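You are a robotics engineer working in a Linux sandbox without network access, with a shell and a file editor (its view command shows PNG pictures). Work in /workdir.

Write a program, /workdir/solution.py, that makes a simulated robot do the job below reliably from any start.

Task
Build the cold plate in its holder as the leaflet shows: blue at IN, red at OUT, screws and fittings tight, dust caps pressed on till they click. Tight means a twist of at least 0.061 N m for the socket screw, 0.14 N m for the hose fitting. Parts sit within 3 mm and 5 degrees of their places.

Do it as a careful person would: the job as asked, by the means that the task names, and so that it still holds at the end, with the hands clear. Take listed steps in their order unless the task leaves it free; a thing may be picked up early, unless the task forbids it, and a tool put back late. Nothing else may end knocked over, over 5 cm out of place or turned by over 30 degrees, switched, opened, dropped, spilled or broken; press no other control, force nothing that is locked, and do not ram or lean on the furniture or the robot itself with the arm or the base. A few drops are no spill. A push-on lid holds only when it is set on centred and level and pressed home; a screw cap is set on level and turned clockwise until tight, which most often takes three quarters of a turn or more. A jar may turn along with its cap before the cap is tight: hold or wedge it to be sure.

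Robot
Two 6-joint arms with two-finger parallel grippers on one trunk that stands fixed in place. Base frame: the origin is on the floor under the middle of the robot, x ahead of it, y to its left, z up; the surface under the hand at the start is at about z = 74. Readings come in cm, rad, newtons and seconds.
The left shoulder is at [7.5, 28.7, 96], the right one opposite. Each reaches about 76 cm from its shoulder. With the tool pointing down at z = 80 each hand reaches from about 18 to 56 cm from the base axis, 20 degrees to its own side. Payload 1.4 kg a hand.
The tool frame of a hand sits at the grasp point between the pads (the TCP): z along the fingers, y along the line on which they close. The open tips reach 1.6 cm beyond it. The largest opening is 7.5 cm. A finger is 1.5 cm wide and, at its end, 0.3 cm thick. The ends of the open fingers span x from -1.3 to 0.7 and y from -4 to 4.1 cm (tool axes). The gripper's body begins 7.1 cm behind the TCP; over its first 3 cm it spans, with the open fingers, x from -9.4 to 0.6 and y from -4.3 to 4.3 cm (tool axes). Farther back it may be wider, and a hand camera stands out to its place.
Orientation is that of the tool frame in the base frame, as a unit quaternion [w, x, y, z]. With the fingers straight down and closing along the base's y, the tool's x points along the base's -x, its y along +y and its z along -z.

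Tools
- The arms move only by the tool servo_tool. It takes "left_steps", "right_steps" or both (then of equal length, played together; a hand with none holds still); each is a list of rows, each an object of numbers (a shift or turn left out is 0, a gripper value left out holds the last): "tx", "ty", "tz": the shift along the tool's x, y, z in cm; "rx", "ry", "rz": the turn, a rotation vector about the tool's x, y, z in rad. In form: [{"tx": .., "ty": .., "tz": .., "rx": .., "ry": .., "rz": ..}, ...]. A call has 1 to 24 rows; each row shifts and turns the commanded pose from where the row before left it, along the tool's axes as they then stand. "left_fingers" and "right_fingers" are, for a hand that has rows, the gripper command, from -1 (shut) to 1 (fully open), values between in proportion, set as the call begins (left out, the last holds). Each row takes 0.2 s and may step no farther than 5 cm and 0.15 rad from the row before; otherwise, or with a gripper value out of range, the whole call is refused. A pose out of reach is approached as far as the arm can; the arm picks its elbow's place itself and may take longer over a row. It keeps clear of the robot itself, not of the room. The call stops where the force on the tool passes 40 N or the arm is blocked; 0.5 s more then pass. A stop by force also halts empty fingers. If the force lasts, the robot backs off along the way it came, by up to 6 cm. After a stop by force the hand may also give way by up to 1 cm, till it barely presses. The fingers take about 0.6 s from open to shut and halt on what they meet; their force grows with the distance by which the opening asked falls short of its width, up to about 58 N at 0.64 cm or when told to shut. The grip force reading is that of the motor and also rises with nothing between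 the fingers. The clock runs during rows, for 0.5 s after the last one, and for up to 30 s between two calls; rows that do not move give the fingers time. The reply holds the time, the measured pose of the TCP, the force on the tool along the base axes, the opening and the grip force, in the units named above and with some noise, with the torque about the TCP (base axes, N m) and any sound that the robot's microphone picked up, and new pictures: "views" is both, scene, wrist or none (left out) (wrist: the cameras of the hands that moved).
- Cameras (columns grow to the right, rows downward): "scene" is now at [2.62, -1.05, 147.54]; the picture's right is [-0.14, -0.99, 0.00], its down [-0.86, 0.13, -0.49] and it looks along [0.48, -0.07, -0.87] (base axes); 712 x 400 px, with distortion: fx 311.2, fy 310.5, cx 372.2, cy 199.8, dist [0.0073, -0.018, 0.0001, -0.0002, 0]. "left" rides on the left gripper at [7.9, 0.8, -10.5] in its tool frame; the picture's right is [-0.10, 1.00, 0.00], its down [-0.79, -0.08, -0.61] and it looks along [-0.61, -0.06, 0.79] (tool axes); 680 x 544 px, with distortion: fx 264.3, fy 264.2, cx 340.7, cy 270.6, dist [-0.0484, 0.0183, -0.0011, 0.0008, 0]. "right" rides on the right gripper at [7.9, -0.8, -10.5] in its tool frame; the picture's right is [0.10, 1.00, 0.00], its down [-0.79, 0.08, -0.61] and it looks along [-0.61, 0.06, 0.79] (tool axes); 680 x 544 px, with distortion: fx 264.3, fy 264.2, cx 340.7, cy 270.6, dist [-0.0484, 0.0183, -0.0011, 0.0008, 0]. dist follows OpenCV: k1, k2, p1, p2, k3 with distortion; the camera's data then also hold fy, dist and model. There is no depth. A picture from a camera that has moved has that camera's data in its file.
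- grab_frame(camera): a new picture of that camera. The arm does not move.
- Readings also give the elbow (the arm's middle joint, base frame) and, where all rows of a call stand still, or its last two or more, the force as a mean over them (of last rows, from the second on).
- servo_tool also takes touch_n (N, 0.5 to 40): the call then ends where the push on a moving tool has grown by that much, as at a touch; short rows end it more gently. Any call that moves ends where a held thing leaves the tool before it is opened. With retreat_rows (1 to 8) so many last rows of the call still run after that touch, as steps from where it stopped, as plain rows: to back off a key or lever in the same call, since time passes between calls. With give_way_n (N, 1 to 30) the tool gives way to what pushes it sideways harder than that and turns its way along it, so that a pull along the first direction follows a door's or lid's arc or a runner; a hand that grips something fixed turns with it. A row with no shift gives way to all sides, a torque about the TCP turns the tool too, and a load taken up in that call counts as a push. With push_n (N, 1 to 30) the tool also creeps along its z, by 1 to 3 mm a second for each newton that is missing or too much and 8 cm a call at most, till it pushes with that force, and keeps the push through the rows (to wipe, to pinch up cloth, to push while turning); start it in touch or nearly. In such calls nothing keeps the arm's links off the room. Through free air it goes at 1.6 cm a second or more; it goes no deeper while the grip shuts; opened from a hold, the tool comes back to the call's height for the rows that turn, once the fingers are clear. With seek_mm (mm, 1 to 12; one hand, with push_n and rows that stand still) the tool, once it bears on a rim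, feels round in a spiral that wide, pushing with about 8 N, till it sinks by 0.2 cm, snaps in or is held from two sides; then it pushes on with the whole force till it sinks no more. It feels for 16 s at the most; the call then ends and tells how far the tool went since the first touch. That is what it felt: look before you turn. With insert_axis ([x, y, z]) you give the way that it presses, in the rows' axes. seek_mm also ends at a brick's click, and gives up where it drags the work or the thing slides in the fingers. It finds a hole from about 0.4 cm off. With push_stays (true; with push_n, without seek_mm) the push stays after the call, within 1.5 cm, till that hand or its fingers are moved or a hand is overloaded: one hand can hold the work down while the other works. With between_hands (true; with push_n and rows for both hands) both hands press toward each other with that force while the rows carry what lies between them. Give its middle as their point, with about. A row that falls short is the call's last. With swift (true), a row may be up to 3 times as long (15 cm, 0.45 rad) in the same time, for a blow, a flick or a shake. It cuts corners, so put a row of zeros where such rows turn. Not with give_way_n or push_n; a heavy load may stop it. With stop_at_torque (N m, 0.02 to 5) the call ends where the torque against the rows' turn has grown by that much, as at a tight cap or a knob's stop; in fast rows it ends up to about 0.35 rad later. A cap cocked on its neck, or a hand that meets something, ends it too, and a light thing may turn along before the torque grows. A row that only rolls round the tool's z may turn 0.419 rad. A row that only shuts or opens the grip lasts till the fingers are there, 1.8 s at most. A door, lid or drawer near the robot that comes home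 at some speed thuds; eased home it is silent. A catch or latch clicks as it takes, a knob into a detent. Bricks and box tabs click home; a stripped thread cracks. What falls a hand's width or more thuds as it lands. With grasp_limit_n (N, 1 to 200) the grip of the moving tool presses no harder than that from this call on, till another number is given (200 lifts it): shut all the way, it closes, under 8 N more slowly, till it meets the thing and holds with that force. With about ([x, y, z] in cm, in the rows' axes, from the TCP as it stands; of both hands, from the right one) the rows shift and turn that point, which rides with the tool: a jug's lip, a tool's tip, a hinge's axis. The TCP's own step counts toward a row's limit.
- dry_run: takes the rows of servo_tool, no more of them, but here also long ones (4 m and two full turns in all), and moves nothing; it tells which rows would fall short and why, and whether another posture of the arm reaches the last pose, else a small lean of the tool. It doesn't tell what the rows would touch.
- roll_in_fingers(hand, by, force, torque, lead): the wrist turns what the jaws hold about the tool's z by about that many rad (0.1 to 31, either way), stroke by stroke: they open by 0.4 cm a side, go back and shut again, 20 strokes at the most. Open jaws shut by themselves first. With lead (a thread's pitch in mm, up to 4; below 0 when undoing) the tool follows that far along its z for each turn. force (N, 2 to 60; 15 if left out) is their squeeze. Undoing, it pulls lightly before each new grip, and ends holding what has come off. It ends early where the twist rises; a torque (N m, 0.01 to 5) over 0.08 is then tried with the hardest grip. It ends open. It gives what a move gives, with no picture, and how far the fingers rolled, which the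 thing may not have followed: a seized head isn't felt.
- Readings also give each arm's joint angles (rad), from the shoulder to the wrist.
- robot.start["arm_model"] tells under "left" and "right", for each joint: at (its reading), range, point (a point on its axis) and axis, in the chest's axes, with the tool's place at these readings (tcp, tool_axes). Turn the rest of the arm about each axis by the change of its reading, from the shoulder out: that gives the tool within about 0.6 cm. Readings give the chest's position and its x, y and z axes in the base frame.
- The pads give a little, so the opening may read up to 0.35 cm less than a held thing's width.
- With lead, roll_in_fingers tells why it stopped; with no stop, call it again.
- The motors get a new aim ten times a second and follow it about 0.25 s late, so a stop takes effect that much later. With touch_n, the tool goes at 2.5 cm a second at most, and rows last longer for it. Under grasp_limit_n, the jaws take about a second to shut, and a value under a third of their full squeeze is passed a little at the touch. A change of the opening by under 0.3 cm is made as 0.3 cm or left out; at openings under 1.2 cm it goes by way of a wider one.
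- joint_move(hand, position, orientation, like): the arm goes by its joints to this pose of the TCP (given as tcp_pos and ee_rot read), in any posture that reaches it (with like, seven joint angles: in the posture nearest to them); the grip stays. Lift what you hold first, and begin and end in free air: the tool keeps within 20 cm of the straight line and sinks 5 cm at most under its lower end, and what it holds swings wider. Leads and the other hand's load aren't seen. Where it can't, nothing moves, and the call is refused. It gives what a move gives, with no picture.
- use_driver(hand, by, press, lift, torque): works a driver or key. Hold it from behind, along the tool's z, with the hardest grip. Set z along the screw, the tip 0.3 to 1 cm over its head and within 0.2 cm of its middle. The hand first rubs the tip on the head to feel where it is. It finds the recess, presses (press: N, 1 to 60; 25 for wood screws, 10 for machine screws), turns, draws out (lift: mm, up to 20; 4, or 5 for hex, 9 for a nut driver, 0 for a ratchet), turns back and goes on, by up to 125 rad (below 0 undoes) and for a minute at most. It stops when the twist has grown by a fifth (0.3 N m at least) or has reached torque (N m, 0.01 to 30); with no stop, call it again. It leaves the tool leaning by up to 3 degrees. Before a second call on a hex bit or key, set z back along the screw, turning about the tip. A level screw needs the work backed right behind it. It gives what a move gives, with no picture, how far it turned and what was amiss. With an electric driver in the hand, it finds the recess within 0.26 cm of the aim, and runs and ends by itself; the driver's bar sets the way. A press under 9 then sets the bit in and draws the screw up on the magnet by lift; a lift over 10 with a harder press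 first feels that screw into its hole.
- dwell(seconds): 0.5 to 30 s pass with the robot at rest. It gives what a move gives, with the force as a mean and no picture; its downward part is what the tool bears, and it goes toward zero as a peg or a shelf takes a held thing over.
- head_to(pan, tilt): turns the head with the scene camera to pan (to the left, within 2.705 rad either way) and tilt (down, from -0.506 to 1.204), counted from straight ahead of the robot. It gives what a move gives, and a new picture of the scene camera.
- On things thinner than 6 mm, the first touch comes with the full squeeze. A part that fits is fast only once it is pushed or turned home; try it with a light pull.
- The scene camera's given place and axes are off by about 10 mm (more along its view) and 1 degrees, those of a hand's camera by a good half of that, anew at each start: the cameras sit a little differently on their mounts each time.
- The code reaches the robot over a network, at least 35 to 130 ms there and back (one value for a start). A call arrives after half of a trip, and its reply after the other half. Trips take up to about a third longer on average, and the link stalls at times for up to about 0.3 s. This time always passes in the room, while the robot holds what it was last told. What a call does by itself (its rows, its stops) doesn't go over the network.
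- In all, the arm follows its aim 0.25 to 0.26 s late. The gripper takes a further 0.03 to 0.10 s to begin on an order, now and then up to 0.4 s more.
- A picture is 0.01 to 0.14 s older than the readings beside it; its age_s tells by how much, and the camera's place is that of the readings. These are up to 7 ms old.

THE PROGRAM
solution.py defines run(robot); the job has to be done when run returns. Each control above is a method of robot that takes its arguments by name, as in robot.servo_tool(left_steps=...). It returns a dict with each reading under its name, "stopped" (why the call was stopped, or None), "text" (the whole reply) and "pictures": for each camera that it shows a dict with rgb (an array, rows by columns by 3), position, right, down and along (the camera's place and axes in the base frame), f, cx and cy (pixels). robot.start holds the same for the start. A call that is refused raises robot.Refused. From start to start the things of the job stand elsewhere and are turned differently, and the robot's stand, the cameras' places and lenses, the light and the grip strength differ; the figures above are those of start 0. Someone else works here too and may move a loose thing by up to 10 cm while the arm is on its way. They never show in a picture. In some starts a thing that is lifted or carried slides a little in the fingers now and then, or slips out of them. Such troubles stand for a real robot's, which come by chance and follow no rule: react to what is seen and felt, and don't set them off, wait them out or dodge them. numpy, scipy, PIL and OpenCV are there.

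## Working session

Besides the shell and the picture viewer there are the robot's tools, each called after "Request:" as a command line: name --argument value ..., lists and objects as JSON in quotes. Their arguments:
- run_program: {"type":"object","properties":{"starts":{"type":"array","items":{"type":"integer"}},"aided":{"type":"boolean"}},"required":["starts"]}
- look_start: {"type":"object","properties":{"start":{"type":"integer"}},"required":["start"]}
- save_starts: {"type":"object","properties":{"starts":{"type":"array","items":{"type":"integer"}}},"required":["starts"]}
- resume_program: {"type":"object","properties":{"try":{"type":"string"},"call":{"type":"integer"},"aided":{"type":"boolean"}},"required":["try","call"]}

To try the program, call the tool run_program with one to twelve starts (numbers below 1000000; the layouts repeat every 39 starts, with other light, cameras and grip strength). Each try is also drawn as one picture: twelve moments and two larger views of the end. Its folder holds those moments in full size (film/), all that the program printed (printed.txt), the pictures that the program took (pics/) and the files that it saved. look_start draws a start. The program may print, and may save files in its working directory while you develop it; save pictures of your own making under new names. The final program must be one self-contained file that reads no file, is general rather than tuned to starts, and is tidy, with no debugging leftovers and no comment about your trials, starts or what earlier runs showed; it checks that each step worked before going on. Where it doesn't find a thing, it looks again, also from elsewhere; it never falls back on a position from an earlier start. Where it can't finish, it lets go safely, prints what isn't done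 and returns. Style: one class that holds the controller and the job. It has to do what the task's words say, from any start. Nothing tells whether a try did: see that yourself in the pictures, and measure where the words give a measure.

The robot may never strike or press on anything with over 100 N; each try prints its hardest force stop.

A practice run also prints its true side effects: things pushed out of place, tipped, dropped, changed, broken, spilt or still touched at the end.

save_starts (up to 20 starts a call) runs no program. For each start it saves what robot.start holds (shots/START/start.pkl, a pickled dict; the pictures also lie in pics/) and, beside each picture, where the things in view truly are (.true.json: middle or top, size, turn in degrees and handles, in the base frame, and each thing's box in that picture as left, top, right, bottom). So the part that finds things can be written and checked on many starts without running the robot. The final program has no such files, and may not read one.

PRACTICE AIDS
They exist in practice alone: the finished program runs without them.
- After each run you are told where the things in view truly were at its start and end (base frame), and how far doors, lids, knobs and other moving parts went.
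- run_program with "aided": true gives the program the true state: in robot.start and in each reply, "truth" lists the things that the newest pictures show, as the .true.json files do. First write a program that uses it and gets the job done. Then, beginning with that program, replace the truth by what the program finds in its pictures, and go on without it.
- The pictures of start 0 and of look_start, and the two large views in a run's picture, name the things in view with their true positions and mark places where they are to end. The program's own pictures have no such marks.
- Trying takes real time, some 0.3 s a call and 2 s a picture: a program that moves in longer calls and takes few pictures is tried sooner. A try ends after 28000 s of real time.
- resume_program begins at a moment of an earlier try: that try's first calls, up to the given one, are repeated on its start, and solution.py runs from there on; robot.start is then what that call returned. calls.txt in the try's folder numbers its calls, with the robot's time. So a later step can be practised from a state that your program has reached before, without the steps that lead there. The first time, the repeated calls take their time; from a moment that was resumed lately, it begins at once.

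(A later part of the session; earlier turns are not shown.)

```bash
cd /workdir && cat src/30_parts.py src/40_motion.py
```

```text
# ----------------------------------------------------------------------------------------------
# The things on the bench. Each has its origin in the middle of its underside and z up when fitted.
# ----------------------------------------------------------------------------------------------

PLATE = (5.6, 2.8)
HOLDER_HEIGHT, BASE_HEIGHT, GASKET_HEIGHT, MANIFOLD_HEIGHT, FIN_HEIGHT = 0.8, 0.75, 0.2, 1.6, 1.25
POCKET_DEPTH, PIN_HEIGHT, SCREW_DEPTH, FITTING_DEPTH, CAP_SEAT = 0.25, 1.0, 1.85, 0.05, 1.5
SCREW_HOLES = [(x, y) for x, y in ((4.8, 2.0), (-4.8, -2.0), (4.8, -2.0), (-4.8, 2.0))]
PORTS = {"blue": -2.4, "red": 2.4}
TINTS = {"blue": BLUE, "red": RED}
HUES = {"blue": (200, 250), "red": (340, 370)}
PARTS = {"gasket": 1, "manifold": 1, "base": 1, "fin": 2, "blue fitting": 1, "red fitting": 1, "blue cap": 1, "red cap": 1,
         "screw": 4}


def finger_outline(opening):
    lines = (((0.57, 0.285, 1.4), (0.57, 0.726, -1.1), EY), ((0.57, 0.861, -1.5), (0.57, 2.197, -4.7), EY),
             ((-0.585, 0.008, 1.4), (-1.77, 0.012, 0.1), -EY), ((-1.77, 0.012, 0.1), (-3.12, 0.1, -1.4), -EY),
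             ((-3.12, 0.1, -1.4), (-4.73, 0.218, -3.1), -EY), ((0.5, 0.05, 1.55), (0.5, 0.25, 1.55), EZ))
    return np.vstack([line_edge((a + EY * opening / 2) * mirror, (b + EY * opening / 2) * mirror, out * mirror, DARK, 0.08, 0)
                      for a, b, out in lines for mirror in ((1, 1, 1), (1, -1, 1))])


def gripper_hulls(opening):
    """Convex pieces of the gripper, as corner points in the tool frame."""
    cuts = ((1.55, -0.6, 0, 0.28), (0.1, -1.8, 0, 0.52), (-1.4, -3.15, 0.1, 0.85), (-3.1, -4.8, 0.2, 1.55),
            (-5, -9.4, 0.2, 2.4), (-7.1, -9.4, 0, 3))
    hulls = [[(x, s * (opening / 2 + y), z) for z, back, inner, outer in pair for x in (back, 0.57) for y in (inner, outer)]
             for pair in itertools.pairwise(cuts) for s in (1, -1)]
    return hulls + [list(itertools.product((-9.4, 0.6), (-5, 5), (-6.3, -10)))]


def holder_outline(eye):
    top = HOLDER_HEIGHT
    edges = [patch_edge((0, 0, top - 0.14), (5.23, 8.22), YELLOW), patch_edge((-4.31, 2.4, top), (0.615, 1.4), BLUE),
             patch_edge((-4.31, -2.4, top), (0.615, 1.4), RED)]
    return np.vstack(edges + [ring_edge((x, y, top + 0.18), 0.125, DARK, 8) for x in (4.5, -4.5) for y in (7.5, -7.5)])


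def leaflet_outline(eye):
    """The board leans back from the front edge of its foot; the foot's other edges show from behind."""
    board = np.array([(-9.65, 21, 0), (-9.65, -21, 0), (4.4, -21, 26.3), (4.4, 21, 26.3)])
    edges = [line_edge(a, b, unit(a + b - 2 * board.mean(0)), BRIGHT if eye[0] < 0 else ANY, 1)
             for a, b in zip(board, np.roll(board, -1, 0))]
    foot = [line_edge(a, b, n, BRIGHT, 1) for n, a, b in sides((9.65, 21)) if n[0] >= 0]
    return np.vstack(edges if eye[0] < 0 else edges[1:] + foot)


def hole_edges(height, radius, tint):
    return [ring_edge((x, y, height), radius, tint, 12) for x, y in SCREW_HOLES]


def base_outline(eye):
    edges = [patch_edge(BASE_HEIGHT * EZ, PLATE, ANY)] + hole_edges(BASE_HEIGHT, 0.21, DARK)
    for x, (n, a, b) in itertools.product((2.1, -2.1), sides((1.62, 1.32))):
        centre = np.array([x, 0, BASE_HEIGHT])
        if unit(eye - centre) @ n < -0.4:
            edges.append(line_edge(a + centre, b + centre, n, DARK))
    return np.vstack(edges)


def fin_outline(eye):
    edges = [patch_edge(FIN_HEIGHT * EZ, (1.6, 1.3), ANY, 0.12)]
    for n, a, b in sides((1.6, 1.3)):
        if (eye - a) @ n > 0:
            edges.append(line_edge(a + 0.03 * EZ, b + 0.03 * EZ, n, ANY))
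            for corner, out in ((a, a - b), (b, b - a)):
                if (eye - corner) @ out < 0:
                    edges.append(line_edge(corner, corner + FIN_HEIGHT * EZ, unit(corner), ANY))
    return np.vstack(edges)


def gasket_outline(eye):
    """Where an outer wall of the gasket shows, the green ends at that wall's foot."""
    hollow = np.negative(GREEN)
    outer = patch_edge(GASKET_HEIGHT * EZ, PLATE, GREEN)
    outer[np.sum((eye - outer[:, :3]) * outer[:, 6:9], 1) > 0, 2] = 0.03
    holes = hole_edges(GASKET_HEIGHT, 0.26, hollow) + [ring_edge((x, 0, GASKET_HEIGHT), 0.21, hollow, 12) for x in (4.9, -4.9)]
    return np.vstack(holes + [outer, patch_edge(GASKET_HEIGHT * EZ, (3.95, 1.46), hollow)])


def manifold_outline(eye):
    top = MANIFOLD_HEIGHT
    edges = hole_edges(top, 0.25, DARK) + [ring_edge((x, 0, top), 0.19, DARK, 12) for x in (4.9, -4.9)]
    edges += [line_edge(a + top * EZ, b + top * EZ, n, ANY if (eye - a) @ n > 0 else DARK) for n, a, b in sides(PLATE)]
    for colour, x in PORTS.items():
        edges += [ring_edge((x, 0, top + 0.02), 1.52, TINTS[colour], 24), ring_edge((x, 0, top), 0.65, DARK),
                  ring_edge((x, 0, top + 0.02), 1.11, np.negative(TINTS[colour]), 24)]
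    return np.vstack(edges)


def brightness(view, T, points):
    return sample(view.image, project(view, apply(T, points))).max(1)


def screw_telltale(view, T):
    """From -1 to 1, how well the picture bears out the way round that a screw lies: its head shines."""
    head, tip = (np.percentile(brightness(view, T, box_hulls([block((0.3, 0.3), z + 0.4, foot=z)], 0)[0]), 90) for z in (2.25, 0.1))
    return np.clip(3 * (head - tip) / (head + tip + 0.05), -1, 1)


def cap_telltale(view, T):
    """From -1 to 1, how well the picture bears out the way round that a cap lies: its mouth is dark."""
    facing = unit(apply(inverse(T), view.T[:3, 3]) - EZ)[2]
    inner, rim = (np.median(brightness(view, T, ring_edge(2 * EZ * (facing > 0), r, ANY)[:, :3])) for r in (0.2, 0.56))
    return np.clip(8 * (inner / (rim + 0.01) - 0.8), -1, 1) * np.clip(2.5 * facing, -1, 1) ** 3


def block(half, height, centre=(0, 0), foot=0.0):
    return pose((*centre, (foot + height) / 2)), (*half, (height - foot) / 2)


def box_hulls(boxes, margin):
    lattice = np.array(list(itertools.product((1, 0.5, 0, -0.5, -1), repeat=3)))
    return [apply(frame, lattice * np.add(half, margin)) for frame, half in boxes]


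def flat_shape(outline, half, height, *extras, **handling):
    return SimpleNamespace(outline=outline, half=half, height=height, profile=None, boxes=[block(half, height), *extras],
                           **{"telltale": None, "drop": 0, "circles": (), **handling})


def turned_shape(*profile, **handling):
    return SimpleNamespace(outline=lambda eye: turned_outline(profile, eye), height=profile[-1][2], profile=profile,
                           half=(max(row[1] for row in profile),) * 2,
                           boxes=[block((0.9 * max(r0, r1),) * 2, z1, foot=z0) for z0, r0, z1, r1, _ in profile],
                           **{"telltale": None, "drop": 0, "circles": (), **handling})


# Handling: the squeeze (N); how high the fingertips are on the standing part; where along its axis they
# take the lying part, the best place first; its tilt and its middle's height at rest on its side.
# Mounting, as heights over the seat: where it is lined up (gate), where it is let go (drop) and how far
# off it may be seen to end (slack). Where it sticks it is worked in by circles of a radius and a force each.
SHAPES = {
    "holder": flat_shape(holder_outline, (5.2, 8.2), HOLDER_HEIGHT,
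                         *(block((0.55, 0.6), HOLDER_HEIGHT + 0.55, (x, y)) for x in (2.65, -2.65) for y in (5.4, -5.4))),
    "leaflet": SimpleNamespace(outline=leaflet_outline, half=(9.65, 21), height=0, profile=None, telltale=None, boxes=[
        block((9.65, 21), 0.3), (pose((-2.6, 0, 13.2), rot(0.49 * EY)), (0.8, 21.5, 15.5)),
        (pose((1.6, 0, 8), rot(-0.4 * EY)), (4.5, 15, 13))]),
    "base": flat_shape(base_outline, PLATE, BASE_HEIGHT,
                       *(block((0.2, 0.2), BASE_HEIGHT + PIN_HEIGHT, (x, 0)) for x in (4.9, -4.9)),
                       hues=(10, 44), squeeze=50, tips=0.08, gate=0.75, slack=0.35, circles=((0.2, 2), (0.4, 2))),
    "fin": flat_shape(fin_outline, (1.6, 1.3), FIN_HEIGHT, hues=(10, 44), squeeze=12, tips=0.42, gate=0.45, slack=0.15,
                      circles=((0.1, 2), (0.2, 2), (0.3, 3), (0.15, 8))),
    "gasket": flat_shape(gasket_outline, PLATE, GASKET_HEIGHT, hues=(100, 160), squeeze=6, tips=-0.3,
                         gate=1.15, drop=0.45, slack=0.35),
    "manifold": flat_shape(manifold_outline, PLATE, MANIFOLD_HEIGHT, hues=(200, 370), squeeze=40, tips=0.3,
                           gate=1.0, slack=0.5, circles=((0.2, 2), (0.4, 2))),
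    "screw": turned_shape((0, 0.17, 0.1, 0.25, ANY), (0.1, 0.25, 2.2, 0.25, ANY), (2.2, 0.425, 2.7, 0.425, ANY),
                          hues=None, telltale=screw_telltale, squeeze=30, tips=1.95, waists=(2.45, 1.4, 0.6),
                          rest=1.49, side_height=0.33, gate=2.1, drop=1.25, slack=0.4),
    **{f"{colour} fitting": turned_shape((0, 0.62, 0.45, 0.62, ANY), (0.45, 1.09, 1.5, 1.09, tint), (1.5, 0.45, 3.2, 0.45, ANY),
                                         hues=HUES[colour], squeeze=30, tips=1.9, waists=(2.75, 1.0),
                                         rest=math.pi / 2, side_height=1.09, gate=0.3, drop=-0.1, slack=0.25,
                                         circles=((0.2, 1),))
       for colour, tint in TINTS.items()},
    **{f"{colour} cap": turned_shape((0, 0.7, 1.85, 0.7, tint), (1.85, 0.7, 2.0, 0.55, tint),
                                     hues=HUES[colour], telltale=cap_telltale, squeeze=15, tips=0.9, waists=(1.45,),
                                     rest=math.pi / 2, side_height=0.7, gate=1.95, drop=0.5, slack=0.15,
                                     circles=((0.1, 2), (0.2, 3), (0.3, 4)))
       for colour, tint in TINTS.items()},
}

# Threads: the twist that counts as tight (N m), the turns and the way down to there (cm), the width that the
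# fingers turn it by, and how high over the manifold their tips stay.
THREADS = {"screw": SimpleNamespace(torque=0.061, turns=4.0, way=0.34, width=0.85, tips=0.1),
           **{f"{colour} fitting": SimpleNamespace(torque=0.14, turns=3.0, way=0.4, width=2.15, tips=0.25) for colour in TINTS}}

# What is bolted to the bench round the holder: the gasket's stand, two racks and the driver in its block.
FIXTURES = [block((3.3, 0.45), 1.7, (-12, y)) for y in (15, 21)] + [
    box for centre, (x, y), height in (((-12, 18), (1.6, 4.5), 1.2), ((-5, -18), (1.7, 4.25), 1.15),
                                       ((-13, -18), (1.3, 5.8), 1.65), ((-3.5, -32), (1.9, 1.9), 13.6))
    for box in (block((x, y), height, centre), block((x, y + 1.3), 0.2, centre))]
RACK_HOLES = [(-13, -18 + y) for y in (-4.5, -1.5, 1.5, 4.5)] + [(-5, -16), (-5, -20)]
GASKET_STAND, BENCH_EDGE = 1.7, -21.5
# Of these things only some pieces have colours like a part's.
COLOURED = {"holder": [block((0.6, 3.8), 0.9, (-4.3, 0))], "fixtures": FIXTURES[-2:], "screw": []}


def make_thing(kind, T, boxes=None):
    """A thing on the bench, sure once its pose is measured from near; the mark makes it equal to itself alone."""
    shape = SHAPES.get(kind)
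    return SimpleNamespace(mark=object(), kind=kind, T=T, shape=shape, boxes=boxes or shape.boxes, fitted=False, sure=False,
                           turned=0.0, twists=[0.05])


def middle(thing):
    return apply(thing.T, EZ * thing.shape.height / 2)


def standing(thing):
    return thing.T[2, 2] > 0.9


def misfit(thing, seat):
    """How far a part is beside its seat and how far over it, at its worst corner or along its axis."""
    shape = thing.shape
    points = [(0, 0, 0), EZ * shape.height / 2] if shape.profile else [end for side in sides(shape.half) for end in side[1:]]
    gaps = apply(thing.T, points) - apply(seat, points)
    return norm(gaps[:, :2]).max(), gaps[:, 2].max()


def lying(centre, heading, tilt, height):
    """The pose of a turned part round that centre, its top tipped by tilt toward the heading."""
    return pose(centre, rot(EZ * heading) @ rot(EY * tilt)) @ pose(-EZ * height / 2)


def grip_pose(point, tip_height, heading, lean):
    """The tool pose with the pinch over the point and the fingers' lowest corner at that height."""
    R = attitude(heading, lean)
    pinch = R @ (np.clip(0.6 * lean, -0.45, 0.35), 0, 1.25)
    drop = 1.55 * math.cos(lean) + 0.58 * abs(math.sin(lean))
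    return pose((point[0] - pinch[0], point[1] - pinch[1], tip_height + drop), R)


def grip_ways(thing):
    """The ways to take a thing as it lies. Those with a flaw will only do for laying it elsewhere."""
    T, shape = thing.T, thing.shape
    if shape.profile:
        widths = [2 * next(r for _, r, top, _, _ in shape.profile if top > z) for z in shape.waists]
        if standing(thing):
            point = apply(T, EZ * shape.waists[0])
            return [SimpleNamespace(point=point, tips=point[2] + shape.tips - shape.waists[0], heading=heading,
                                    width=widths[0], flaw=0, skew=0) for heading in np.arange(-2.4, 2.5, 0.3)]
        along = yaw_of(T[:3, 2])
        floor = T[2, 3] + min(z * T[2, 2] - r * norm(T[2, :2]) for row in shape.profile for z, r in (row[:2], row[2:4]))
        holds = [(apply(T, EZ * z), 0, width, 0.2 * k) for k, (z, width) in enumerate(zip(shape.waists, widths))]
        holds = [(point, max(point[2] - depth, floor), turn, width, flaw + 2 * (0.55 - depth)) for depth in (0.55, 0.2)
                 for point, turn, width, flaw in holds + [(middle(thing), 1, shape.height, 0.6)]]
    else:
        along, tips = yaw_of(T[:3, 0]), T[2, 3] + shape.tips
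        holds = [(T[:3, 3], tips, turn, 2 * shape.half[1 - turn], 0) for turn in (0, 1) if shape.half[1 - turn] < 3]
    return [SimpleNamespace(point=point, tips=tips, heading=along + (turn + back) * math.pi / 2 + skew, width=width,
                            flaw=flaw + 6 * abs(skew), skew=abs(skew))
            for point, tips, turn, width, flaw in holds for back in (0, 2) for skew in (0, 0.18, -0.18, 0.36, -0.36)]


def resting_poses(thing):
    """The poses in which a thing stays put on the table, at the base frame's origin."""
    shape = thing.shape
    if not shape.profile:
        return [pose(TABLE * EZ)]
    on_side = lying((TABLE + shape.side_height) * EZ, 0, shape.rest, shape.height)
    return [on_side] if thing.kind == "screw" or not standing(thing) else [pose(TABLE * EZ), on_side]


def likely_poses(kind, spot, floor):
    """The poses, all ways round, in which a part may be found with its middle over a spot on the bench."""
    shape, (x, y) = SHAPES[kind], spot[:2]
    if not shape.profile:
        return [flat(x, y, z, turn) for z in [floor] + [TABLE + GASKET_STAND] * (kind == "gasket")
                for turn in np.arange(0, 6.28 if kind == "manifold" else 3.14, 0.131)]
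    ways = [(shape.rest, shape.side_height)] + [(1.97, 1.0), (1.2, 1.4), (0.8, 1.5)] * ("fitting" in kind)
    return [pose((x, y, floor + 0.35))] + [lying((x, y, floor + z), turn, tilt, shape.height)
                                           for tilt, z in ways for turn in np.arange(0, 6.28, 0.2095)]


def squared_up(thing, grasp):
    """The pose that a thing takes in the tool frame as the jaws close on it from that one."""
    across = grasp[1, :3] * (1, 1, 0) if thing.shape.profile and abs(grasp[1, 2]) < 0.7 else np.round(grasp[1, :3])
    grasp = turned_about(grasp, PINCH, np.cross(grasp[:3, :3] @ unit(across), EY))
    return shifted(grasp, -EY * apply(grasp, EZ * thing.shape.height / 2))


# ----------------------------------------------------------------------------------------------
# The controller and the job
# ----------------------------------------------------------------------------------------------

STIFFNESS = np.array([8000.0, 8000.0, 8000.0, 4000.0, 1000.0, 1000.0])
FRICTION_BAND = np.array([0.0075, 0.014, 0.009, 0.008, 0.007, 0.006])
SWING_PLAY = 0.0025
STROKE_STEP = 0.135
ANY_WAY = 24


class Assembler:
    """Moves the arms, finds the parts and builds the cold plate."""

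    def __init__(self, robot):
        self.robot = robot
        self.now = dict(robot.start)
        self.things = []
        self.holder = self.workpiece = None
        self.clicked = False
        self.to_do = ["base", "fins", "gasket", "manifold", "screws", "fittings", "dust caps"]
        self.arms = {hand: SimpleNamespace(
            aim=self.motors(hand), swing=self.motors(hand)[0], way=np.ones(6), sag=np.zeros(6), band=FRICTION_BAND.copy(),
            errors=ERROR_MEAN.copy(), sightings=[], drift=np.eye(4), held=None, grip=None, grasp=None) for hand in HANDS}

    # ---- readings ----------------------------------------------------------------------------

    def call(self, control, **arguments):
        reply = getattr(self.robot, control)(**arguments)
        self.now.update(reply)
        self.clicked = self.clicked or any(sound in str(reply.get("heard")) for sound in ("snap", "click"))
        return reply

    def motors(self, hand):
        """The motors' angles, made to agree with the tool position, which is read more finely."""
        T = pose(self.now[hand + "_tcp_pos"], Rotation.from_quat(np.roll(self.now[hand + "_ee_rot"], -1)).as_matrix())
        q = np.delete(self.now[hand + "_joint angles"], 2)
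        J = jacobian(hand, q) * np.array([[100], [100], [100], [1000], [1000], [1000]])
        miss = offset(forward(hand, q), T) * (100, 100, 100, 1000, 1000, 1000)
        return q + np.linalg.solve(J.T @ J + 1e6 * np.eye(6), J.T @ miss)

    def joints(self, hand):
        """The joint angles; the first joint follows its motor only once its play is taken up."""
        arm, q = self.arms[hand], self.motors(hand)
        q[0] = arm.swing = np.clip(arm.swing, q[0] - SWING_PLAY, q[0] + SWING_PLAY)
        return q

    def tool(self, hand, q=None):
        arm = self.arms[hand]
        return arm.drift @ true_tool(hand, self.joints(hand) if q is None else q, arm.errors)[0]

    def opening(self, hand):
        return self.now[hand + "_grip_width"]

    def solve(self, hand, T):
        """The joint readings at which the true tool stands at T."""
        arm = self.arms[hand]
        T = inverse(arm.drift) @ T
        q = joints_for(hand, T) - arm.errors[:6]
        for _ in range(2):
            slopes = true_tool(hand, np.clip(q, JOINT_LOW, JOINT_HIGH), arm.errors)[1]
            q = joints_for(hand, nudged(T, -slopes[:, 6:] @ arm.errors[6:])) - arm.errors[:6]
        return q

    # ---- motion ------------------------------------------------------------------------------

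    def drive(self, hand, aims, pace=3.0, **options):
        """Sends the commanded joint angles through the aims, by pace cm a row at most."""
        arm, path = self.arms[hand], [self.arms[hand].aim]
        for aim in aims:
            probes = [forward(hand, q) for q in np.linspace(path[-1], aim, 7)]
            steps = 6 * np.array([offset(A, B) for A, B in itertools.pairwise(probes)])
            count = int(max(norm(steps[:, :3]).max() / pace, norm(steps[:, 3:]).max() / 0.144)) + 1
            path += list(np.linspace(path[-1], aim, count + 1)[1:])
        for first in range(0, len(path) - 1, 24):
            part = path[first:first + 25]
            steps = [inverse(forward(hand, a)) @ forward(hand, b) for a, b in itertools.pairwise(part)]
            rows = [dict(zip(("tx", "ty", "tz", "rx", "ry", "rz"), offset(np.eye(4), D).tolist())) for D in steps]
            reply = self.call("servo_tool", **{hand + "_steps": rows}, **options)
            arm.aim = part[-1]
            if reply["stopped"]:
                arm.aim = self.joints(hand)
                break
        if arm.held and ("left the tool" in str(reply["stopped"]) or self.opening(hand) < 0.3 * arm.grip.width):
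            raise RuntimeError(f"the {self.let_go(hand).kind} has slipped out of the fingers")
        return reply

    def move(self, hand, path, pace=3.0, push=None, **options):
        """Takes the joints along a path, leading each by the lag that its friction is known to cause.

        With push (N) the tool is in touch with something, and the soft joints are wound up to press down so hard.
        """
        arm, aims = self.arms[hand], []
        last, aim, moved = self.joints(hand), arm.aim, np.zeros(6, bool)
        for q in path:
            turning = (q - last) * arm.way < -0.0008
            moving = turning | ((q - last) * arm.way > 0.0003) | (push is not None)
            arm.swing = last[0] if turning[0] else arm.swing
            arm.way = np.where(turning, -arm.way, arm.way)
            aim = np.where(moving, q + arm.sag + arm.band * arm.way, aim)
            last, moved = np.where(moving, q, last), moved | moving
            aims.append(aim - (push or 0) * jacobian(hand, q)[2] / STIFFNESS)
        reply = self.drive(hand, aims, pace, **options)
        if push is None and not reply["stopped"]:
            short = np.clip(last - self.joints(hand), -0.03, 0.03) * moved
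            arm.sag += 0.5 * short
            arm.band = np.clip(arm.band + 0.1 * short * arm.way, 0.6 * FRICTION_BAND, 1.3 * FRICTION_BAND)
        return reply

    def slide(self, hand, T, pace=1.5, **options):
        """Moves the tool to T in a straight line."""
        start = self.tool(hand)
        step = offset(start, T)
        count = int(max(norm(step[:3]) / (0.8 * pace), norm(step[3:]) / 0.11)) + 1
        path = [self.solve(hand, nudged(start, step * k / count)) for k in range(1, count + 1)]
        return self.move(hand, path, max(pace, 3.0), **options)

    def settle(self, hand, T, within=0.06, point=(0.0, 0.0, 0.0), span=3.0):
        """Comes down to T in short strokes, all alike, until a point of the tool lands within so many cm of its place.

        A turn about the vertical counts with the lever span.
        """
        path = [self.solve(hand, shifted(T, height * EZ)) for height in (0.6, 0.3, 0)]
        way = np.where(np.abs(path[2] - path[0]) > 0.0006, np.sign(path[2] - path[0]), 1)
        for attempt in range(10):
            self.move(hand, [path[0] - 0.005 * way] + path)
            miss = offset(self.tool(hand) @ pose(point), T @ pose(point))
            if norm(miss * (1, 1, 0.3, 1, 1, span)) < within * (1 + 0.1 * attempt):
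                return True
        return False

    def sink(self, hand, depth):
        """Goes on straight down from where the tool has come to rest, leaving the friction of its joints as it is."""
        arm, T = self.arms[hand], self.tool(hand)
        lead = arm.aim - self.solve(hand, T)
        self.drive(hand, [self.solve(hand, shifted(T, -d * EZ)) + lead for d in np.linspace(0, depth, int(depth / 0.2) + 2)[1:]])

    def set_fingers(self, hand, opening, force=200, width=0.0):
        """Opens the fingers so wide, or shuts them with a limited force on a width, and gives the opening reached."""
        order = {hand + "_fingers": float(np.clip(opening / 3.75 - 1, -1, 1)), "grasp_limit_n": force}
        for _ in range(4):
            before = self.opening(hand)
            self.drive(hand, [self.arms[hand].aim] * 2, **order)
            if min(abs(self.opening(hand) - before), abs(self.opening(hand) - opening - width) - 0.15) < 0.04:
                break
        return self.opening(hand)

    # ---- keeping clear -----------------------------------------------------------------------

    def balls(self, hand, q, T, opening):
        arm = self.arms[hand]
        local = hand_balls(hand, opening)
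        return np.vstack([np.c_[apply(T, local[:, :3]), local[:, 3]],
                          arm_balls(hand, q + arm.errors[:6]) + np.r_[arm.errors[6:9], 0]])

    def surroundings(self, hand, spare=(), without=None, alone=False):
        """What a hand has to keep off. Its fingers may come near the things to spare; alone, the other arm is away."""
        gone = [arm.held for arm in self.arms.values()] + [without]
        boxes = [(thing.T @ frame, half, thing in spare) for thing in self.things if thing not in gone
                 for frame, half in thing.boxes]
        boxes += [(shifted(frame, self.arms[hand].errors[6:9]), half, False) for frame, half in ROBOT_BOXES]
        frames, halves, spared = map(np.array, zip(*boxes))
        other = OTHER[hand]
        balls = self.balls(other, self.joints(other), self.tool(other), self.opening(other))
        return SimpleNamespace(frames=frames, halves=halves, spared=spared, balls=balls[:0] if alone else balls)

    def clearance(self, hand, T, opening, around, q=None):
        """The least gap (cm) round the hand with the tool at T; below zero where the arm cannot stand so."""
        q = self.solve(hand, T) if q is None else q
        if joint_room(q) < 0:
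            return joint_room(q) - 10
        balls = self.balls(hand, q, T, opening)
        gaps = box_gaps(balls, around.frames, around.halves)
        gaps[around.spared, :FINGER_BALLS] = np.inf
        between = norm(balls[:, None, :3] - around.balls[:, :3]) - balls[:, 3:] - around.balls[:, 3]
        return min(gaps.min(), between.min(initial=99) - 1, (balls[TIP_BALLS:, 2] - balls[TIP_BALLS:, 3]).min() - TABLE)

    def passable(self, hand, path, margin, around):
        """Tells if hand and load keep the margin along the joint path, or as much as its ends have themselves."""
        arm = self.arms[hand]

        def gap(q):
            T = self.tool(hand, q)
            least = self.clearance(hand, T, self.opening(hand), around, np.clip(q, JOINT_LOW, JOINT_HIGH))
            if not arm.held:
                return least
            load = apply(T @ arm.grasp, np.vstack(box_hulls(arm.held.boxes, 0)))
            return min(least, load[:, 2].min() - TABLE, box_gaps(np.c_[load, np.zeros(len(load))], around.frames, around.halves).min())
        margin = min(margin, gap(path[0]) - 0.1, gap(path[-1]) - 0.1)
        return all(gap(q) >= margin for a, b in itertools.pairwise(path) for q in np.linspace(a, b, int(np.abs(b - a).max() / 0.05) + 2))

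    def raised(self, hand, T, height):
        """Joints for a pose over T at that height, drawn toward the shoulder where the reach is short."""
        inward = unit((6 - T[0, 3], 30 * SIDE[hand] - T[1, 3], 0))
        lift = max(height - T[2, 3], 0)
        options = [self.solve(hand, shifted(T, lift * (EZ + k * inward))) for k in (0, 0.25, -0.25, 0.5)]
        return np.clip(max(options, key=lambda q: min(joint_room(q), 0)), JOINT_LOW, JOINT_HIGH)

    def travel(self, hand, T, opening=None):
        """Takes the tool to T over the top of everything but no higher than need be, backing off first if it has to."""
        self.arms[hand].drift = np.eye(4)
        start, here, goal, around = self.joints(hand), self.tool(hand), self.solve(hand, T), self.surroundings(hand)
        options = {} if opening is None else {hand + "_fingers": min(opening / 3.75 - 1, 1.0)}
        exits = [here] + [shifted(here, 8 * way) for way in (-here[:3, 2], SIDE[hand] * EY + 0.3 * EZ, 0.3 * EZ - EX)]
        for margin, first, height in itertools.product((2.0, 0.8, 0.1), exits, TABLE + np.array([6, 8, 10, 13, 18, 24, 30])):
            path = [] if first is here else [self.raised(hand, first, 0)]
            path += [self.raised(hand, end, height) for end in (first, T) if end[2, 3] < height] + [goal]
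            if joint_room(goal) > -0.08 and self.passable(hand, [start] + path, margin, around):
                if not self.move(hand, path, 3.0 if self.arms[hand].held else 4.0, **options)["stopped"]:
                    return
                break
        raise RuntimeError(f"the {hand} arm has no free way to {T[:3, 3].round(1)}")

    def park(self, hand):
        s = SIDE[hand]
        T = pose((22, 45 * s, 102), attitude(0.7 * s, 0.35))
        if norm(offset(self.tool(hand), T)) > 4:
            self.travel(hand, T)

    def bearing(self, hand, point):
        return math.atan2(point[1] - 30 * SIDE[hand], point[0] - 6)
```

```bash
cd /workdir && cat src/50_sight.py src/55_survey.py
```

```text
    # ---- seeing ------------------------------------------------------------------------------

    def look(self, hand):
        """A new view from a hand's camera, with the grippers masked out."""
        arm = self.arms[hand]
        view = make_view(self.call("grab_frame", camera=hand)["pictures"][hand])
        view.q, view.opening = self.joints(hand), self.opening(hand)
        self.place_view(hand, view)
        self.mask(view, self.tool(OTHER[hand]), gripper_hulls(self.opening(OTHER[hand])))
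        if arm.held:
            arm.held.T = view.tool @ arm.grasp
        return view

    def place_view(self, hand, view):
        errors = self.arms[hand].errors
        view.tool = self.arms[hand].drift @ true_tool(hand, view.q, errors)[0]
        view.T = view.tool @ camera_mount(hand, errors)
        view.hidden[4:-4, 4:-4] = 0
        self.mask(view, view.tool, gripper_hulls(view.opening))

    @staticmethod
    def mask(view, T, hulls):
        for hull in hulls:
            points = apply(T, hull)
            pixels = project(view, points[(points - view.T[:3, 3]) @ view.T[:3, 2] > 1])
            if len(pixels) > 2:
                outline = cv2.convexHull(np.rint(pixels).astype(np.int32))
                cv2.fillConvexPoly(view.hidden, outline, 255)
                cv2.polylines(view.hidden, [outline], True, 255, 3)

    def outlook(self, hand, point, heading, lean, distance):
        """The clear tool pose nearest to that heading and lean from which the camera sees the point past the fingers."""
        radial = self.bearing(hand, point)
        for share, extra in sorted(itertools.product((1, 0.7, 0.4, 0), (0, 0.15, -0.15, 0.3, -0.3, 0.5, -0.5, 0.7, -0.7)),
                                   key=lambda option: abs(option[1]) - option[0]):
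            T = pose(point, attitude(radial + share * wrap(heading - radial), lean + extra)) @ pose((-2.5, 0, -distance))
            if self.solve(hand, T)[2] > 0.7 and self.clearance(hand, T, 7.5, self.surroundings(hand)) > 2.5:
                return T
        return None

    def vantage(self, hand, point, wish, distance, subject=None):
        """Takes a hand's camera to where it sees the point, along the line of sight that wish rates best; tells if it could."""
        around = self.surroundings(hand)
        boxes = [(t.T @ frame, half) for t in self.things if t is not subject for frame, half in t.boxes]
        options = itertools.product(self.bearing(hand, point) + np.arange(-1.2, 1.3, 0.3), np.arange(-0.5, 1, 0.15),
                                    ((-0.2, 0), (-0.45, 0), (-0.3, 0.55), (-0.3, -0.55)), (1, 1.2, 1.5, 1.9, 2.4))
        sights, poses = zip(*((attitude(heading, lean) @ unit((*ray, 1)) * distance * stretch, pose(point, attitude(heading, lean)))
                              for heading, lean, ray, stretch in options))
        sights, poses = np.array(sights), np.array(poses) @ pose(-CAMERA)
        poses[:, :3, 3] -= sights
        merits = (wish(unit(sights)) - norm(sights) / distance + 0.25 * self.comfort(hand, poses)
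                  - 0.06 * norm(joints_for(hand, poses) - self.joints(hand)))
        for k in np.argsort(-merits)[:np.isfinite(merits).sum()]:
            line = point - np.outer(np.arange(2, norm(sights[k])), unit(sights[k]))
            if (np.all(norm(line[:, None] - around.balls[:, :3]) > around.balls[:, 3] + 0.8)
                    and obstructed(point - sights[k], ring_edge(point + 0.2 * EZ, 0.6, ANY, 6)[:, :3], boxes).mean() < 0.4
                    and self.clearance(hand, poses[k], 7.5, around) > 2):
                self.travel(hand, poses[k], 7.5)
                return True
        return False

    def witness(self, hand, point):
        """Brings a hand's camera to see the point across the other one's line of sight; tells if it could."""
        other = self.tool(OTHER[hand])
        return self.vantage(hand, point, lambda rays: 1.5 * np.abs(rays @ other[:3, 1]) - 2 * np.maximum(rays[:, 2] + 0.5, 0),
                            17, self.arms[OTHER[hand]].held)

    def calibrate(self, hand):
        """Learns where the camera and the fingers truly are, from views of the fingers and of the holder."""
        arm, centre, views = self.arms[hand], self.holder.T[:3, 3], []
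        radial = self.bearing(hand, centre)
        for turn, lean, distance, aside in ((0, 0.3, 19, 0), (0.3, 0.1, 14, 12), (1.2, 0.5, 13, 0), (0.4, 0.85, 14, 0),
                                            (-0.6, 0.8, 14, 0), (-1.2, 0.4, 13, 0), (-0.3, 0.4, 12, -6), (0, 0.5, 11, 0)):
            T = self.outlook(hand, centre + EY * aside * SIDE[hand], radial + turn * SIDE[hand], lean, distance)
            if T is not None:
                self.travel(hand, T)
                views.append(self.look(hand))
        self.calibrate_mount(hand, views)
        for view in views + views[:2]:
            self.place_view(hand, view)
            guesses = [nudged(self.holder.T, np.r_[np.zeros(5), turn]) for turn in (0, 0.05, -0.05, 0.1, -0.1)]
            guesses = [T for _, T in sweep(view, guesses, holder_outline, 5)] if len(arm.sightings) < 3 else guesses
            fits = [fit_pose([view], T, holder_outline, (2, 2, 2, 0.1, 0.1, 0.1), (14, 8, 4, 2, 2)) for T in guesses[:2]]
            fit = max(fits, key=lambda fit: fit.score, default=None)
            if fit and fit.score > 0.6 and fit.count > 120 and not any(s.q is view.q for s in arm.sightings):
                self.learn(hand, view, fit, self.holder.T)
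        if len(arm.sightings) < 5:
            raise RuntimeError(f"the {hand} camera does not make out the holder")

    def calibrate_mount(self, hand, views):
        """The fingers stay dark in every view while the background changes, so the brightest pixels outline them."""
        edges = finger_outline(views[0].opening)
        first = views[0]
        picture = dict(rgb=200 * np.sort([view.image for view in views], 0)[len(views) // 2:].mean(0),
                       f=first.f[0], fy=first.f[1], cx=first.c[0], cy=first.c[1], dist=first.dist)
        view = make_view(picture, camera_mount(hand, ERROR_MEAN))
        view.q = None
        guesses = sweep(view, [pose(view.T[:3, 2] * depth) for depth in np.arange(-1.5, 1.6, 0.3)], lambda eye: edges, 2.2)
        fits = [fit_pose([view], T, lambda eye: edges, (1, 1, 1, 0.02, 0.02, 0.02), (14, 8, 4, 2, 2)) for _, T in guesses[:4]]
        fit = max(fits, key=lambda fit: fit.score)
        if fit.score < 0.6:
            raise RuntimeError(f"the {hand} camera does not make out its fingers")
        self.learn(hand, view, fit, np.eye(4))

    def learn(self, hand, view, fit, T):
        """Adds a sighting of something that is known to stand at T, and fits the arm's errors to all sightings."""
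        arm = self.arms[hand]
        arm.sightings.append(SimpleNamespace(q=view.q, relative=inverse(view.T) @ fit.T, T=T,
                                             noise=np.linalg.inv(fit.info + 1e-3 * np.eye(6))))
        for _ in range(3):
            info = np.diag(ERROR_SPREAD ** -2.0)
            pull = info @ (ERROR_MEAN - arm.errors)
            for sighting in arm.sightings:
                tool, slopes = np.eye(4), np.zeros((6, len(ERROR_MEAN)))
                if sighting.q is not None:
                    tool, slopes = true_tool(hand, sighting.q, arm.errors)
                camera = tool @ camera_mount(hand, arm.errors)
                seen = camera @ sighting.relative
                J = lever(seen[:3, 3] - tool[:3, 3]) @ slopes
                J[:, -6:] = lever(seen[:3, 3] - camera[:3, 3]) @ np.kron(np.eye(2), tool[:3, :3])
                weighted = np.linalg.solve(sighting.noise + 1e-6 * J[:, :6] @ J[:, :6].T, J).T
                info, pull = info + weighted @ J, pull + weighted @ offset(seen, sighting.T)
            arm.errors = arm.errors + np.linalg.solve(info, pull)

    def outline(self, *things, at=None):
        """The outline of the things, in the first one's frame, less what other things hide."""
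        into, pieces = inverse(things[0].T), []
        for thing in things:
            local = inverse(thing.T if at is None else at)
            boxes = [(local @ t.T @ frame, half) for t in self.things if t is not thing for frame, half in t.boxes]
            pieces.append((thing.shape, into @ thing.T, [box for box in boxes if norm(box[0][:3, 3]) < 13]))

        def edges_from(eye):
            found = []
            for shape, T, boxes in pieces:
                local = apply(inverse(T), eye)
                edges = shape.outline(local)
                edges = edges[~obstructed(local, edges[:, :3], boxes)] if boxes else edges
                found.append(np.hstack([apply(T, edges[:, :3]), edges[:, 3:6] @ T[:3, :3].T,
                                        edges[:, 6:9] @ T[:3, :3].T, edges[:, 9:]]))
            return np.vstack(found)
        return edges_from

    def anchor(self, hand, view, point=None):
        """Puts a view right by the holder and its topmost plate, and with it the arm's place, unless it is of a point elsewhere."""
        arm = self.arms[hand]
        if point is not None and norm(point - self.holder.T[:3, 3]) > 10:
            return view
        plate = sorted((t for t in self.things if t.fitted and t.shape.half == PLATE), key=lambda t: t.T[2, 3])[-1:]
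        for things, spread, reaches in (([self.holder] + plate, (0.1, 0.1, 0.1, 0.004, 0.004, 0.004), (8, 4, 2, 2)),
                                        (plate, (0.05, 0.05, 0.02, 0.001, 0.001, 0.005), (3, 2))):
            fit = things and fit_pose([view], things[0].T, self.outline(*things), spread, reaches)
            if fit and fit.score > 0.5 and fit.count > 40:
                fix = things[0].T @ inverse(fit.T)
                arm.drift, view.T, view.tool = fix @ arm.drift, fix @ view.T, fix @ view.tool
        if arm.held:
            arm.held.T = view.tool @ arm.grasp
        return view

    def match(self, thing, views, guesses, radius, spread, basis=np.eye(6)):
        """The best fit of a thing to the views, from guesses that may be so many cm off in the last view."""
        return best_fit(views, guesses, thing.shape, radius, spread, basis, lambda T: self.outline(thing, at=T))

    def find(self, thing, view):
        """Refines where a loose thing lies; tells if it is still there."""
        fit = self.match(thing, [view], [thing.T], 0.4, (0.12, 0.12, 0.12, 0.01, 0.01, 0.05))
        if fit.score > 0.4:
            thing.T = fit.T
        return fit.score > 0.4

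    def check_grasp(self, hand, *views):
        """Measures how the held part sits in the fingers, and gives the fit's score; the last view is the hand's own.

        It can slide and turn only in the plane of the pads. One view tells little about depth, so it changes
        the grasp only where the part has plainly slid.
        """
        arm, tool = self.arms[hand], views[-1].tool
        pinch, outline = apply(tool, PINCH), self.outline(arm.held)
        basis = lever(arm.held.T[:3, 3] - pinch) @ np.kron(np.eye(2), tool[:3, :3])
        loose = (0.2, 0.05, 0.2, 0.03, 0.1, 0.02)
        fit = fit_pose(views, arm.held.T, outline, loose if len(views) > 1 else (0.02, 0.02, 0.02, 0.01, 0.015, 0.01),
                       (4, 3, 2, 2), basis)
        if fit.score < 0.7:
            steps = np.arange(-0.72, 0.73, 0.06)
            shifts, slides = np.array(list(itertools.product(steps, [0], steps))) @ tool[:3, :3].T, []
            for turn in np.arange(-0.48, 0.49, 0.04):
                T = turned_about(arm.held.T, pinch, tool[:3, 1] * turn)
                merits = scan(views, T, arm.held.shape.outline, shifts) - 0.1 * (norm(shifts) + abs(turn))
                slides.append((merits.max(), shifted(T, shifts[merits.argmax()])))
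            for _, T in sorted(slides, key=lambda slide: -slide[0])[:3]:
                slid = fit_pose(views, T, outline, loose, (3, 2, 2), basis)
                fit = slid if slid.score > fit.score + (0.05 if len(views) > 1 else 0.15) else fit
        if fit.score > 0.35:
            arm.held.T, arm.grasp = fit.T, inverse(tool) @ fit.T
        return fit.score


    # ---- finding things ----------------------------------------------------------------------

    def find_bench(self):
        """Finds the holder, and with it what is bolted round it, and the two leaflets, from the head's camera."""
        level = np.eye(6)[:, (0, 1, 5)]
        for pan, tilt in ((0.05, 0.95), (0.4, 0.8), (-0.4, 0.8)):
            views = [make_view(self.call("head_to", pan=pan, tilt=tilt)["pictures"]["scene"])]
            guesses = [flat(x, y, TABLE, turn) for x in (35, 48, 62) for y in (-20, 0, 20) for turn in (0, 0.12, -0.12)]
            fit = best_fit(views, guesses, SHAPES["holder"], 12, (2, 2, 0.1), level)
            if fit.score > 0.5:
                break
        else:
            raise RuntimeError("the holder is not to be seen")
        self.holder = make_thing("holder", fit.T)
        self.holder.fitted = True
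        self.things = [self.holder, make_thing("fixtures", fit.T, FIXTURES)]
        for y, facing in ((25, 0), (-23, math.pi)):
            guesses = [fit.T @ flat(x, y, z, facing + turn) for x in (18, 27) for z in (-2.5, 0, 2.5)
                       for turn in np.arange(-0.3, 0.31, 0.03)]
            T = best_fit(views, guesses, SHAPES["leaflet"], 10, (2, 2, 2, 0.02, 0.02, 0.1)).T
            self.things.append(make_thing("leaflet", flat(*on_level(views[0].T[:3, 3], T[:3, 3], TABLE), yaw_of(T[:3, 0]))))

    def spots(self, kind, views):
        """How strongly, and where, the views show the colour of such a part with no known thing to explain it."""
        shape, step = SHAPES[kind], 0.25
        x, y = np.meshgrid(np.arange(BENCH_EDGE + 0.5, 24, step), np.arange(-44, 52, step))
        grid = apply(self.holder.T, np.stack([x, y, np.full_like(x, 1.0 if shape.hues else 0.3)], -1))
        total, weight = np.zeros_like(x), np.full_like(x, 3e-4)
        for view in views:
            bare, plain = (SimpleNamespace(**{**vars(view), "hidden": view.hidden.copy()}) for _ in range(2))
            for thing in self.things:
                self.mask(bare, thing.T, box_hulls(thing.boxes, 1.2 if thing.kind == "leaflet" else 0.2))
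                self.mask(plain, thing.T, box_hulls(COLOURED.get(thing.kind, thing.boxes), 0.4))
            pixels = project(view, grid)
            table = sample(bare.hidden, pixels, 255) == 0
            if table.sum() > 200:
                cue = colour_cue(view.image / np.median(sample(view.image, pixels)[table], 0), shape.hues)
                trust = (sample(plain.hidden, pixels, 255) == 0 if shape.hues else table) / norm(grid - view.T[:3, 3]) ** 2
                total, weight = total + trust * sample(cue, pixels), weight + trust
        evidence, found = cv2.GaussianBlur(total / weight, (0, 0), max(0.5 * shape.half[0], 0.6) / step), []
        while evidence.max() > 0.06 and len(found) < PARTS[kind] + 2:
            found.append((evidence.max(), grid[np.unravel_index(evidence.argmax(), evidence.shape)]))
            evidence[norm(grid - found[-1][1]) < shape.half[0] + 1.7] = 0
        return found

    def identify(self, kind, guesses, views):
        """Fits a part near the guesses to the two views that show that place best."""
        thing = make_thing(kind, guesses[0])
        points = ring_edge(middle(thing), thing.shape.half[0] + 1, ANY)[:, :3]
        boxes = [(t.T @ frame, half) for t in self.things for frame, half in t.boxes]

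        def merit(view):
            shown = (sample(view.hidden, project(view, points), 255) == 0) & ~obstructed(view.T[:3, 3], points, boxes)
            sight = view.T[:3, 3] - middle(thing)
            return shown.mean() ** 2 * sight[2] / norm(sight) ** 2
        best = [view for view in sorted(views, key=merit)[-2:] if merit(view) >= 0.4 * max(map(merit, views))]
        return self.match(thing, best, guesses, 0.7 + 0.5 * thing.shape.half[0], RESTING)

    def survey(self, views):
        """Looks in the views for every part that is not accounted for, and makes sure of each from near."""
        for kind, count in PARTS.items():
            if len(self.known(kind)) >= count:
                continue
            places = [(evidence, likely_poses(kind, spot, self.floor(spot))) for evidence, spot in self.spots(kind, views)]
            if kind == "screw":
                places += [(0.15, [self.holder.T @ pose((x, y, 0.35))]) for x, y in RACK_HOLES]
            fits = [self.identify(kind, guesses, views) for _, guesses in places]
            for fit, (evidence, _) in zip(fits, places):
                fit.score += 1.5 * min(evidence - 0.3, 0) * (kind != "manifold") + 0.1 * fit.sign
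            for fit in sorted(fits, key=lambda fit: -fit.score):
                if fit.score > 0.2 and len(self.known(kind)) < count:
                    self.things.append(make_thing(kind, fit.T))
                    self.inspect(self.things[-1])

    def overview(self, hand, points, distance=15):
        """Views from high over the points."""
        self.park(OTHER[hand])
        views = []
        for point in points:
            outlooks = (self.outlook(hand, point, 0, -0.2, distance + more) for more in (0, -3, 3, 6))
            T = next((T for T in outlooks if T is not None), None)
            if T is not None:
                self.travel(hand, T, 7.5)
                views.append(self.look(hand))
        return views

    def beat(self, hand):
        """The points over which a hand's camera takes in its half of the bench."""
        return apply(self.holder.T, [(x, y * SIDE[hand] + 3, 0) for x, y in ((4, 10), (-12, 10), (-12, 32), (4, 32))])

    def close_views(self, thing, guesses=None):
        """Two views of a thing from the nearer hand, the second from aside, and if it can be toward one of its ends."""
        centre, reach = middle(thing), thing.shape.half[0]
        hand = nearer_hand(centre)
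        self.park(OTHER[hand])
        if not self.vantage(hand, centre, lambda rays: -2 * rays[:, 2], 15.5 + 0.7 * reach, thing):
            return []
        views = [self.anchor(hand, self.look(hand), centre)]
        first = unit(centre - views[0].T[:3, 3])
        axis = (self.match(thing, views, guesses, 1.5, RESTING) if guesses else thing).T[:3, 2]
        if self.vantage(hand, centre, lambda rays: (4 * np.minimum(norm(rays - first), 0.6) - rays[:, 2]
                                                    + 2 * np.minimum(np.abs(rays @ axis), 0.55)), 16 + reach, thing):
            views.append(self.anchor(hand, self.look(hand), centre))
        return views

    def inspect(self, thing):
        """Measures how a loose thing lies, and forgets it if it is not there."""
        guesses = [thing.T] + likely_poses(thing.kind, middle(thing), self.floor(middle(thing)))
        fit = self.match(thing, self.close_views(thing, guesses), guesses, 1.5, (0.5, 0.5, 0.3, 0.06, 0.06, 0.2))
        self.things.remove(thing)
        centre = apply(fit.T, EZ * thing.shape.height / 2)
        if fit.score > 0.45 and all(norm(centre - middle(t)) > 0.5 for t in self.things if t.shape and not t.fitted):
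            thing.T, thing.sure = fit.T, True
            self.things.append(thing)

    def locate(self, kind):
        """The loose parts of a kind, each measured where it lies now. One that has gone is sought nearby, then all over."""
        for thing in self.known(kind):
            if not thing.fitted and not thing.sure:
                self.inspect(thing)
                if not thing.sure:
                    spot = middle(thing) * (1, 1, 0) + TABLE * EZ
                    self.survey(self.overview(nearer_hand(spot), [spot + 4 * EX, spot - 7 * EX]))
        for distance, shift in ((15, 0), (11, 3), (11, -3)):
            if all(thing.fitted for thing in self.known(kind)):
                self.survey([view for hand in HANDS for view in self.overview(hand, self.beat(hand) + shift * EX, distance)])
        return [thing for thing in self.known(kind) if not thing.fitted]

    def known(self, kind):
        return [thing for thing in self.things if thing.kind == kind]

    def assembly(self):
        return [thing for thing in self.things if thing.fitted]

    def floor(self, spot):
        """The height of what a loose part rests on at that spot."""
        return max([TABLE] + [t.T[2, 3] + t.shape.height for t in self.things
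                              if t.fitted and np.all(np.abs(apply(inverse(t.T), spot)[:2]) < t.shape.half)])
```

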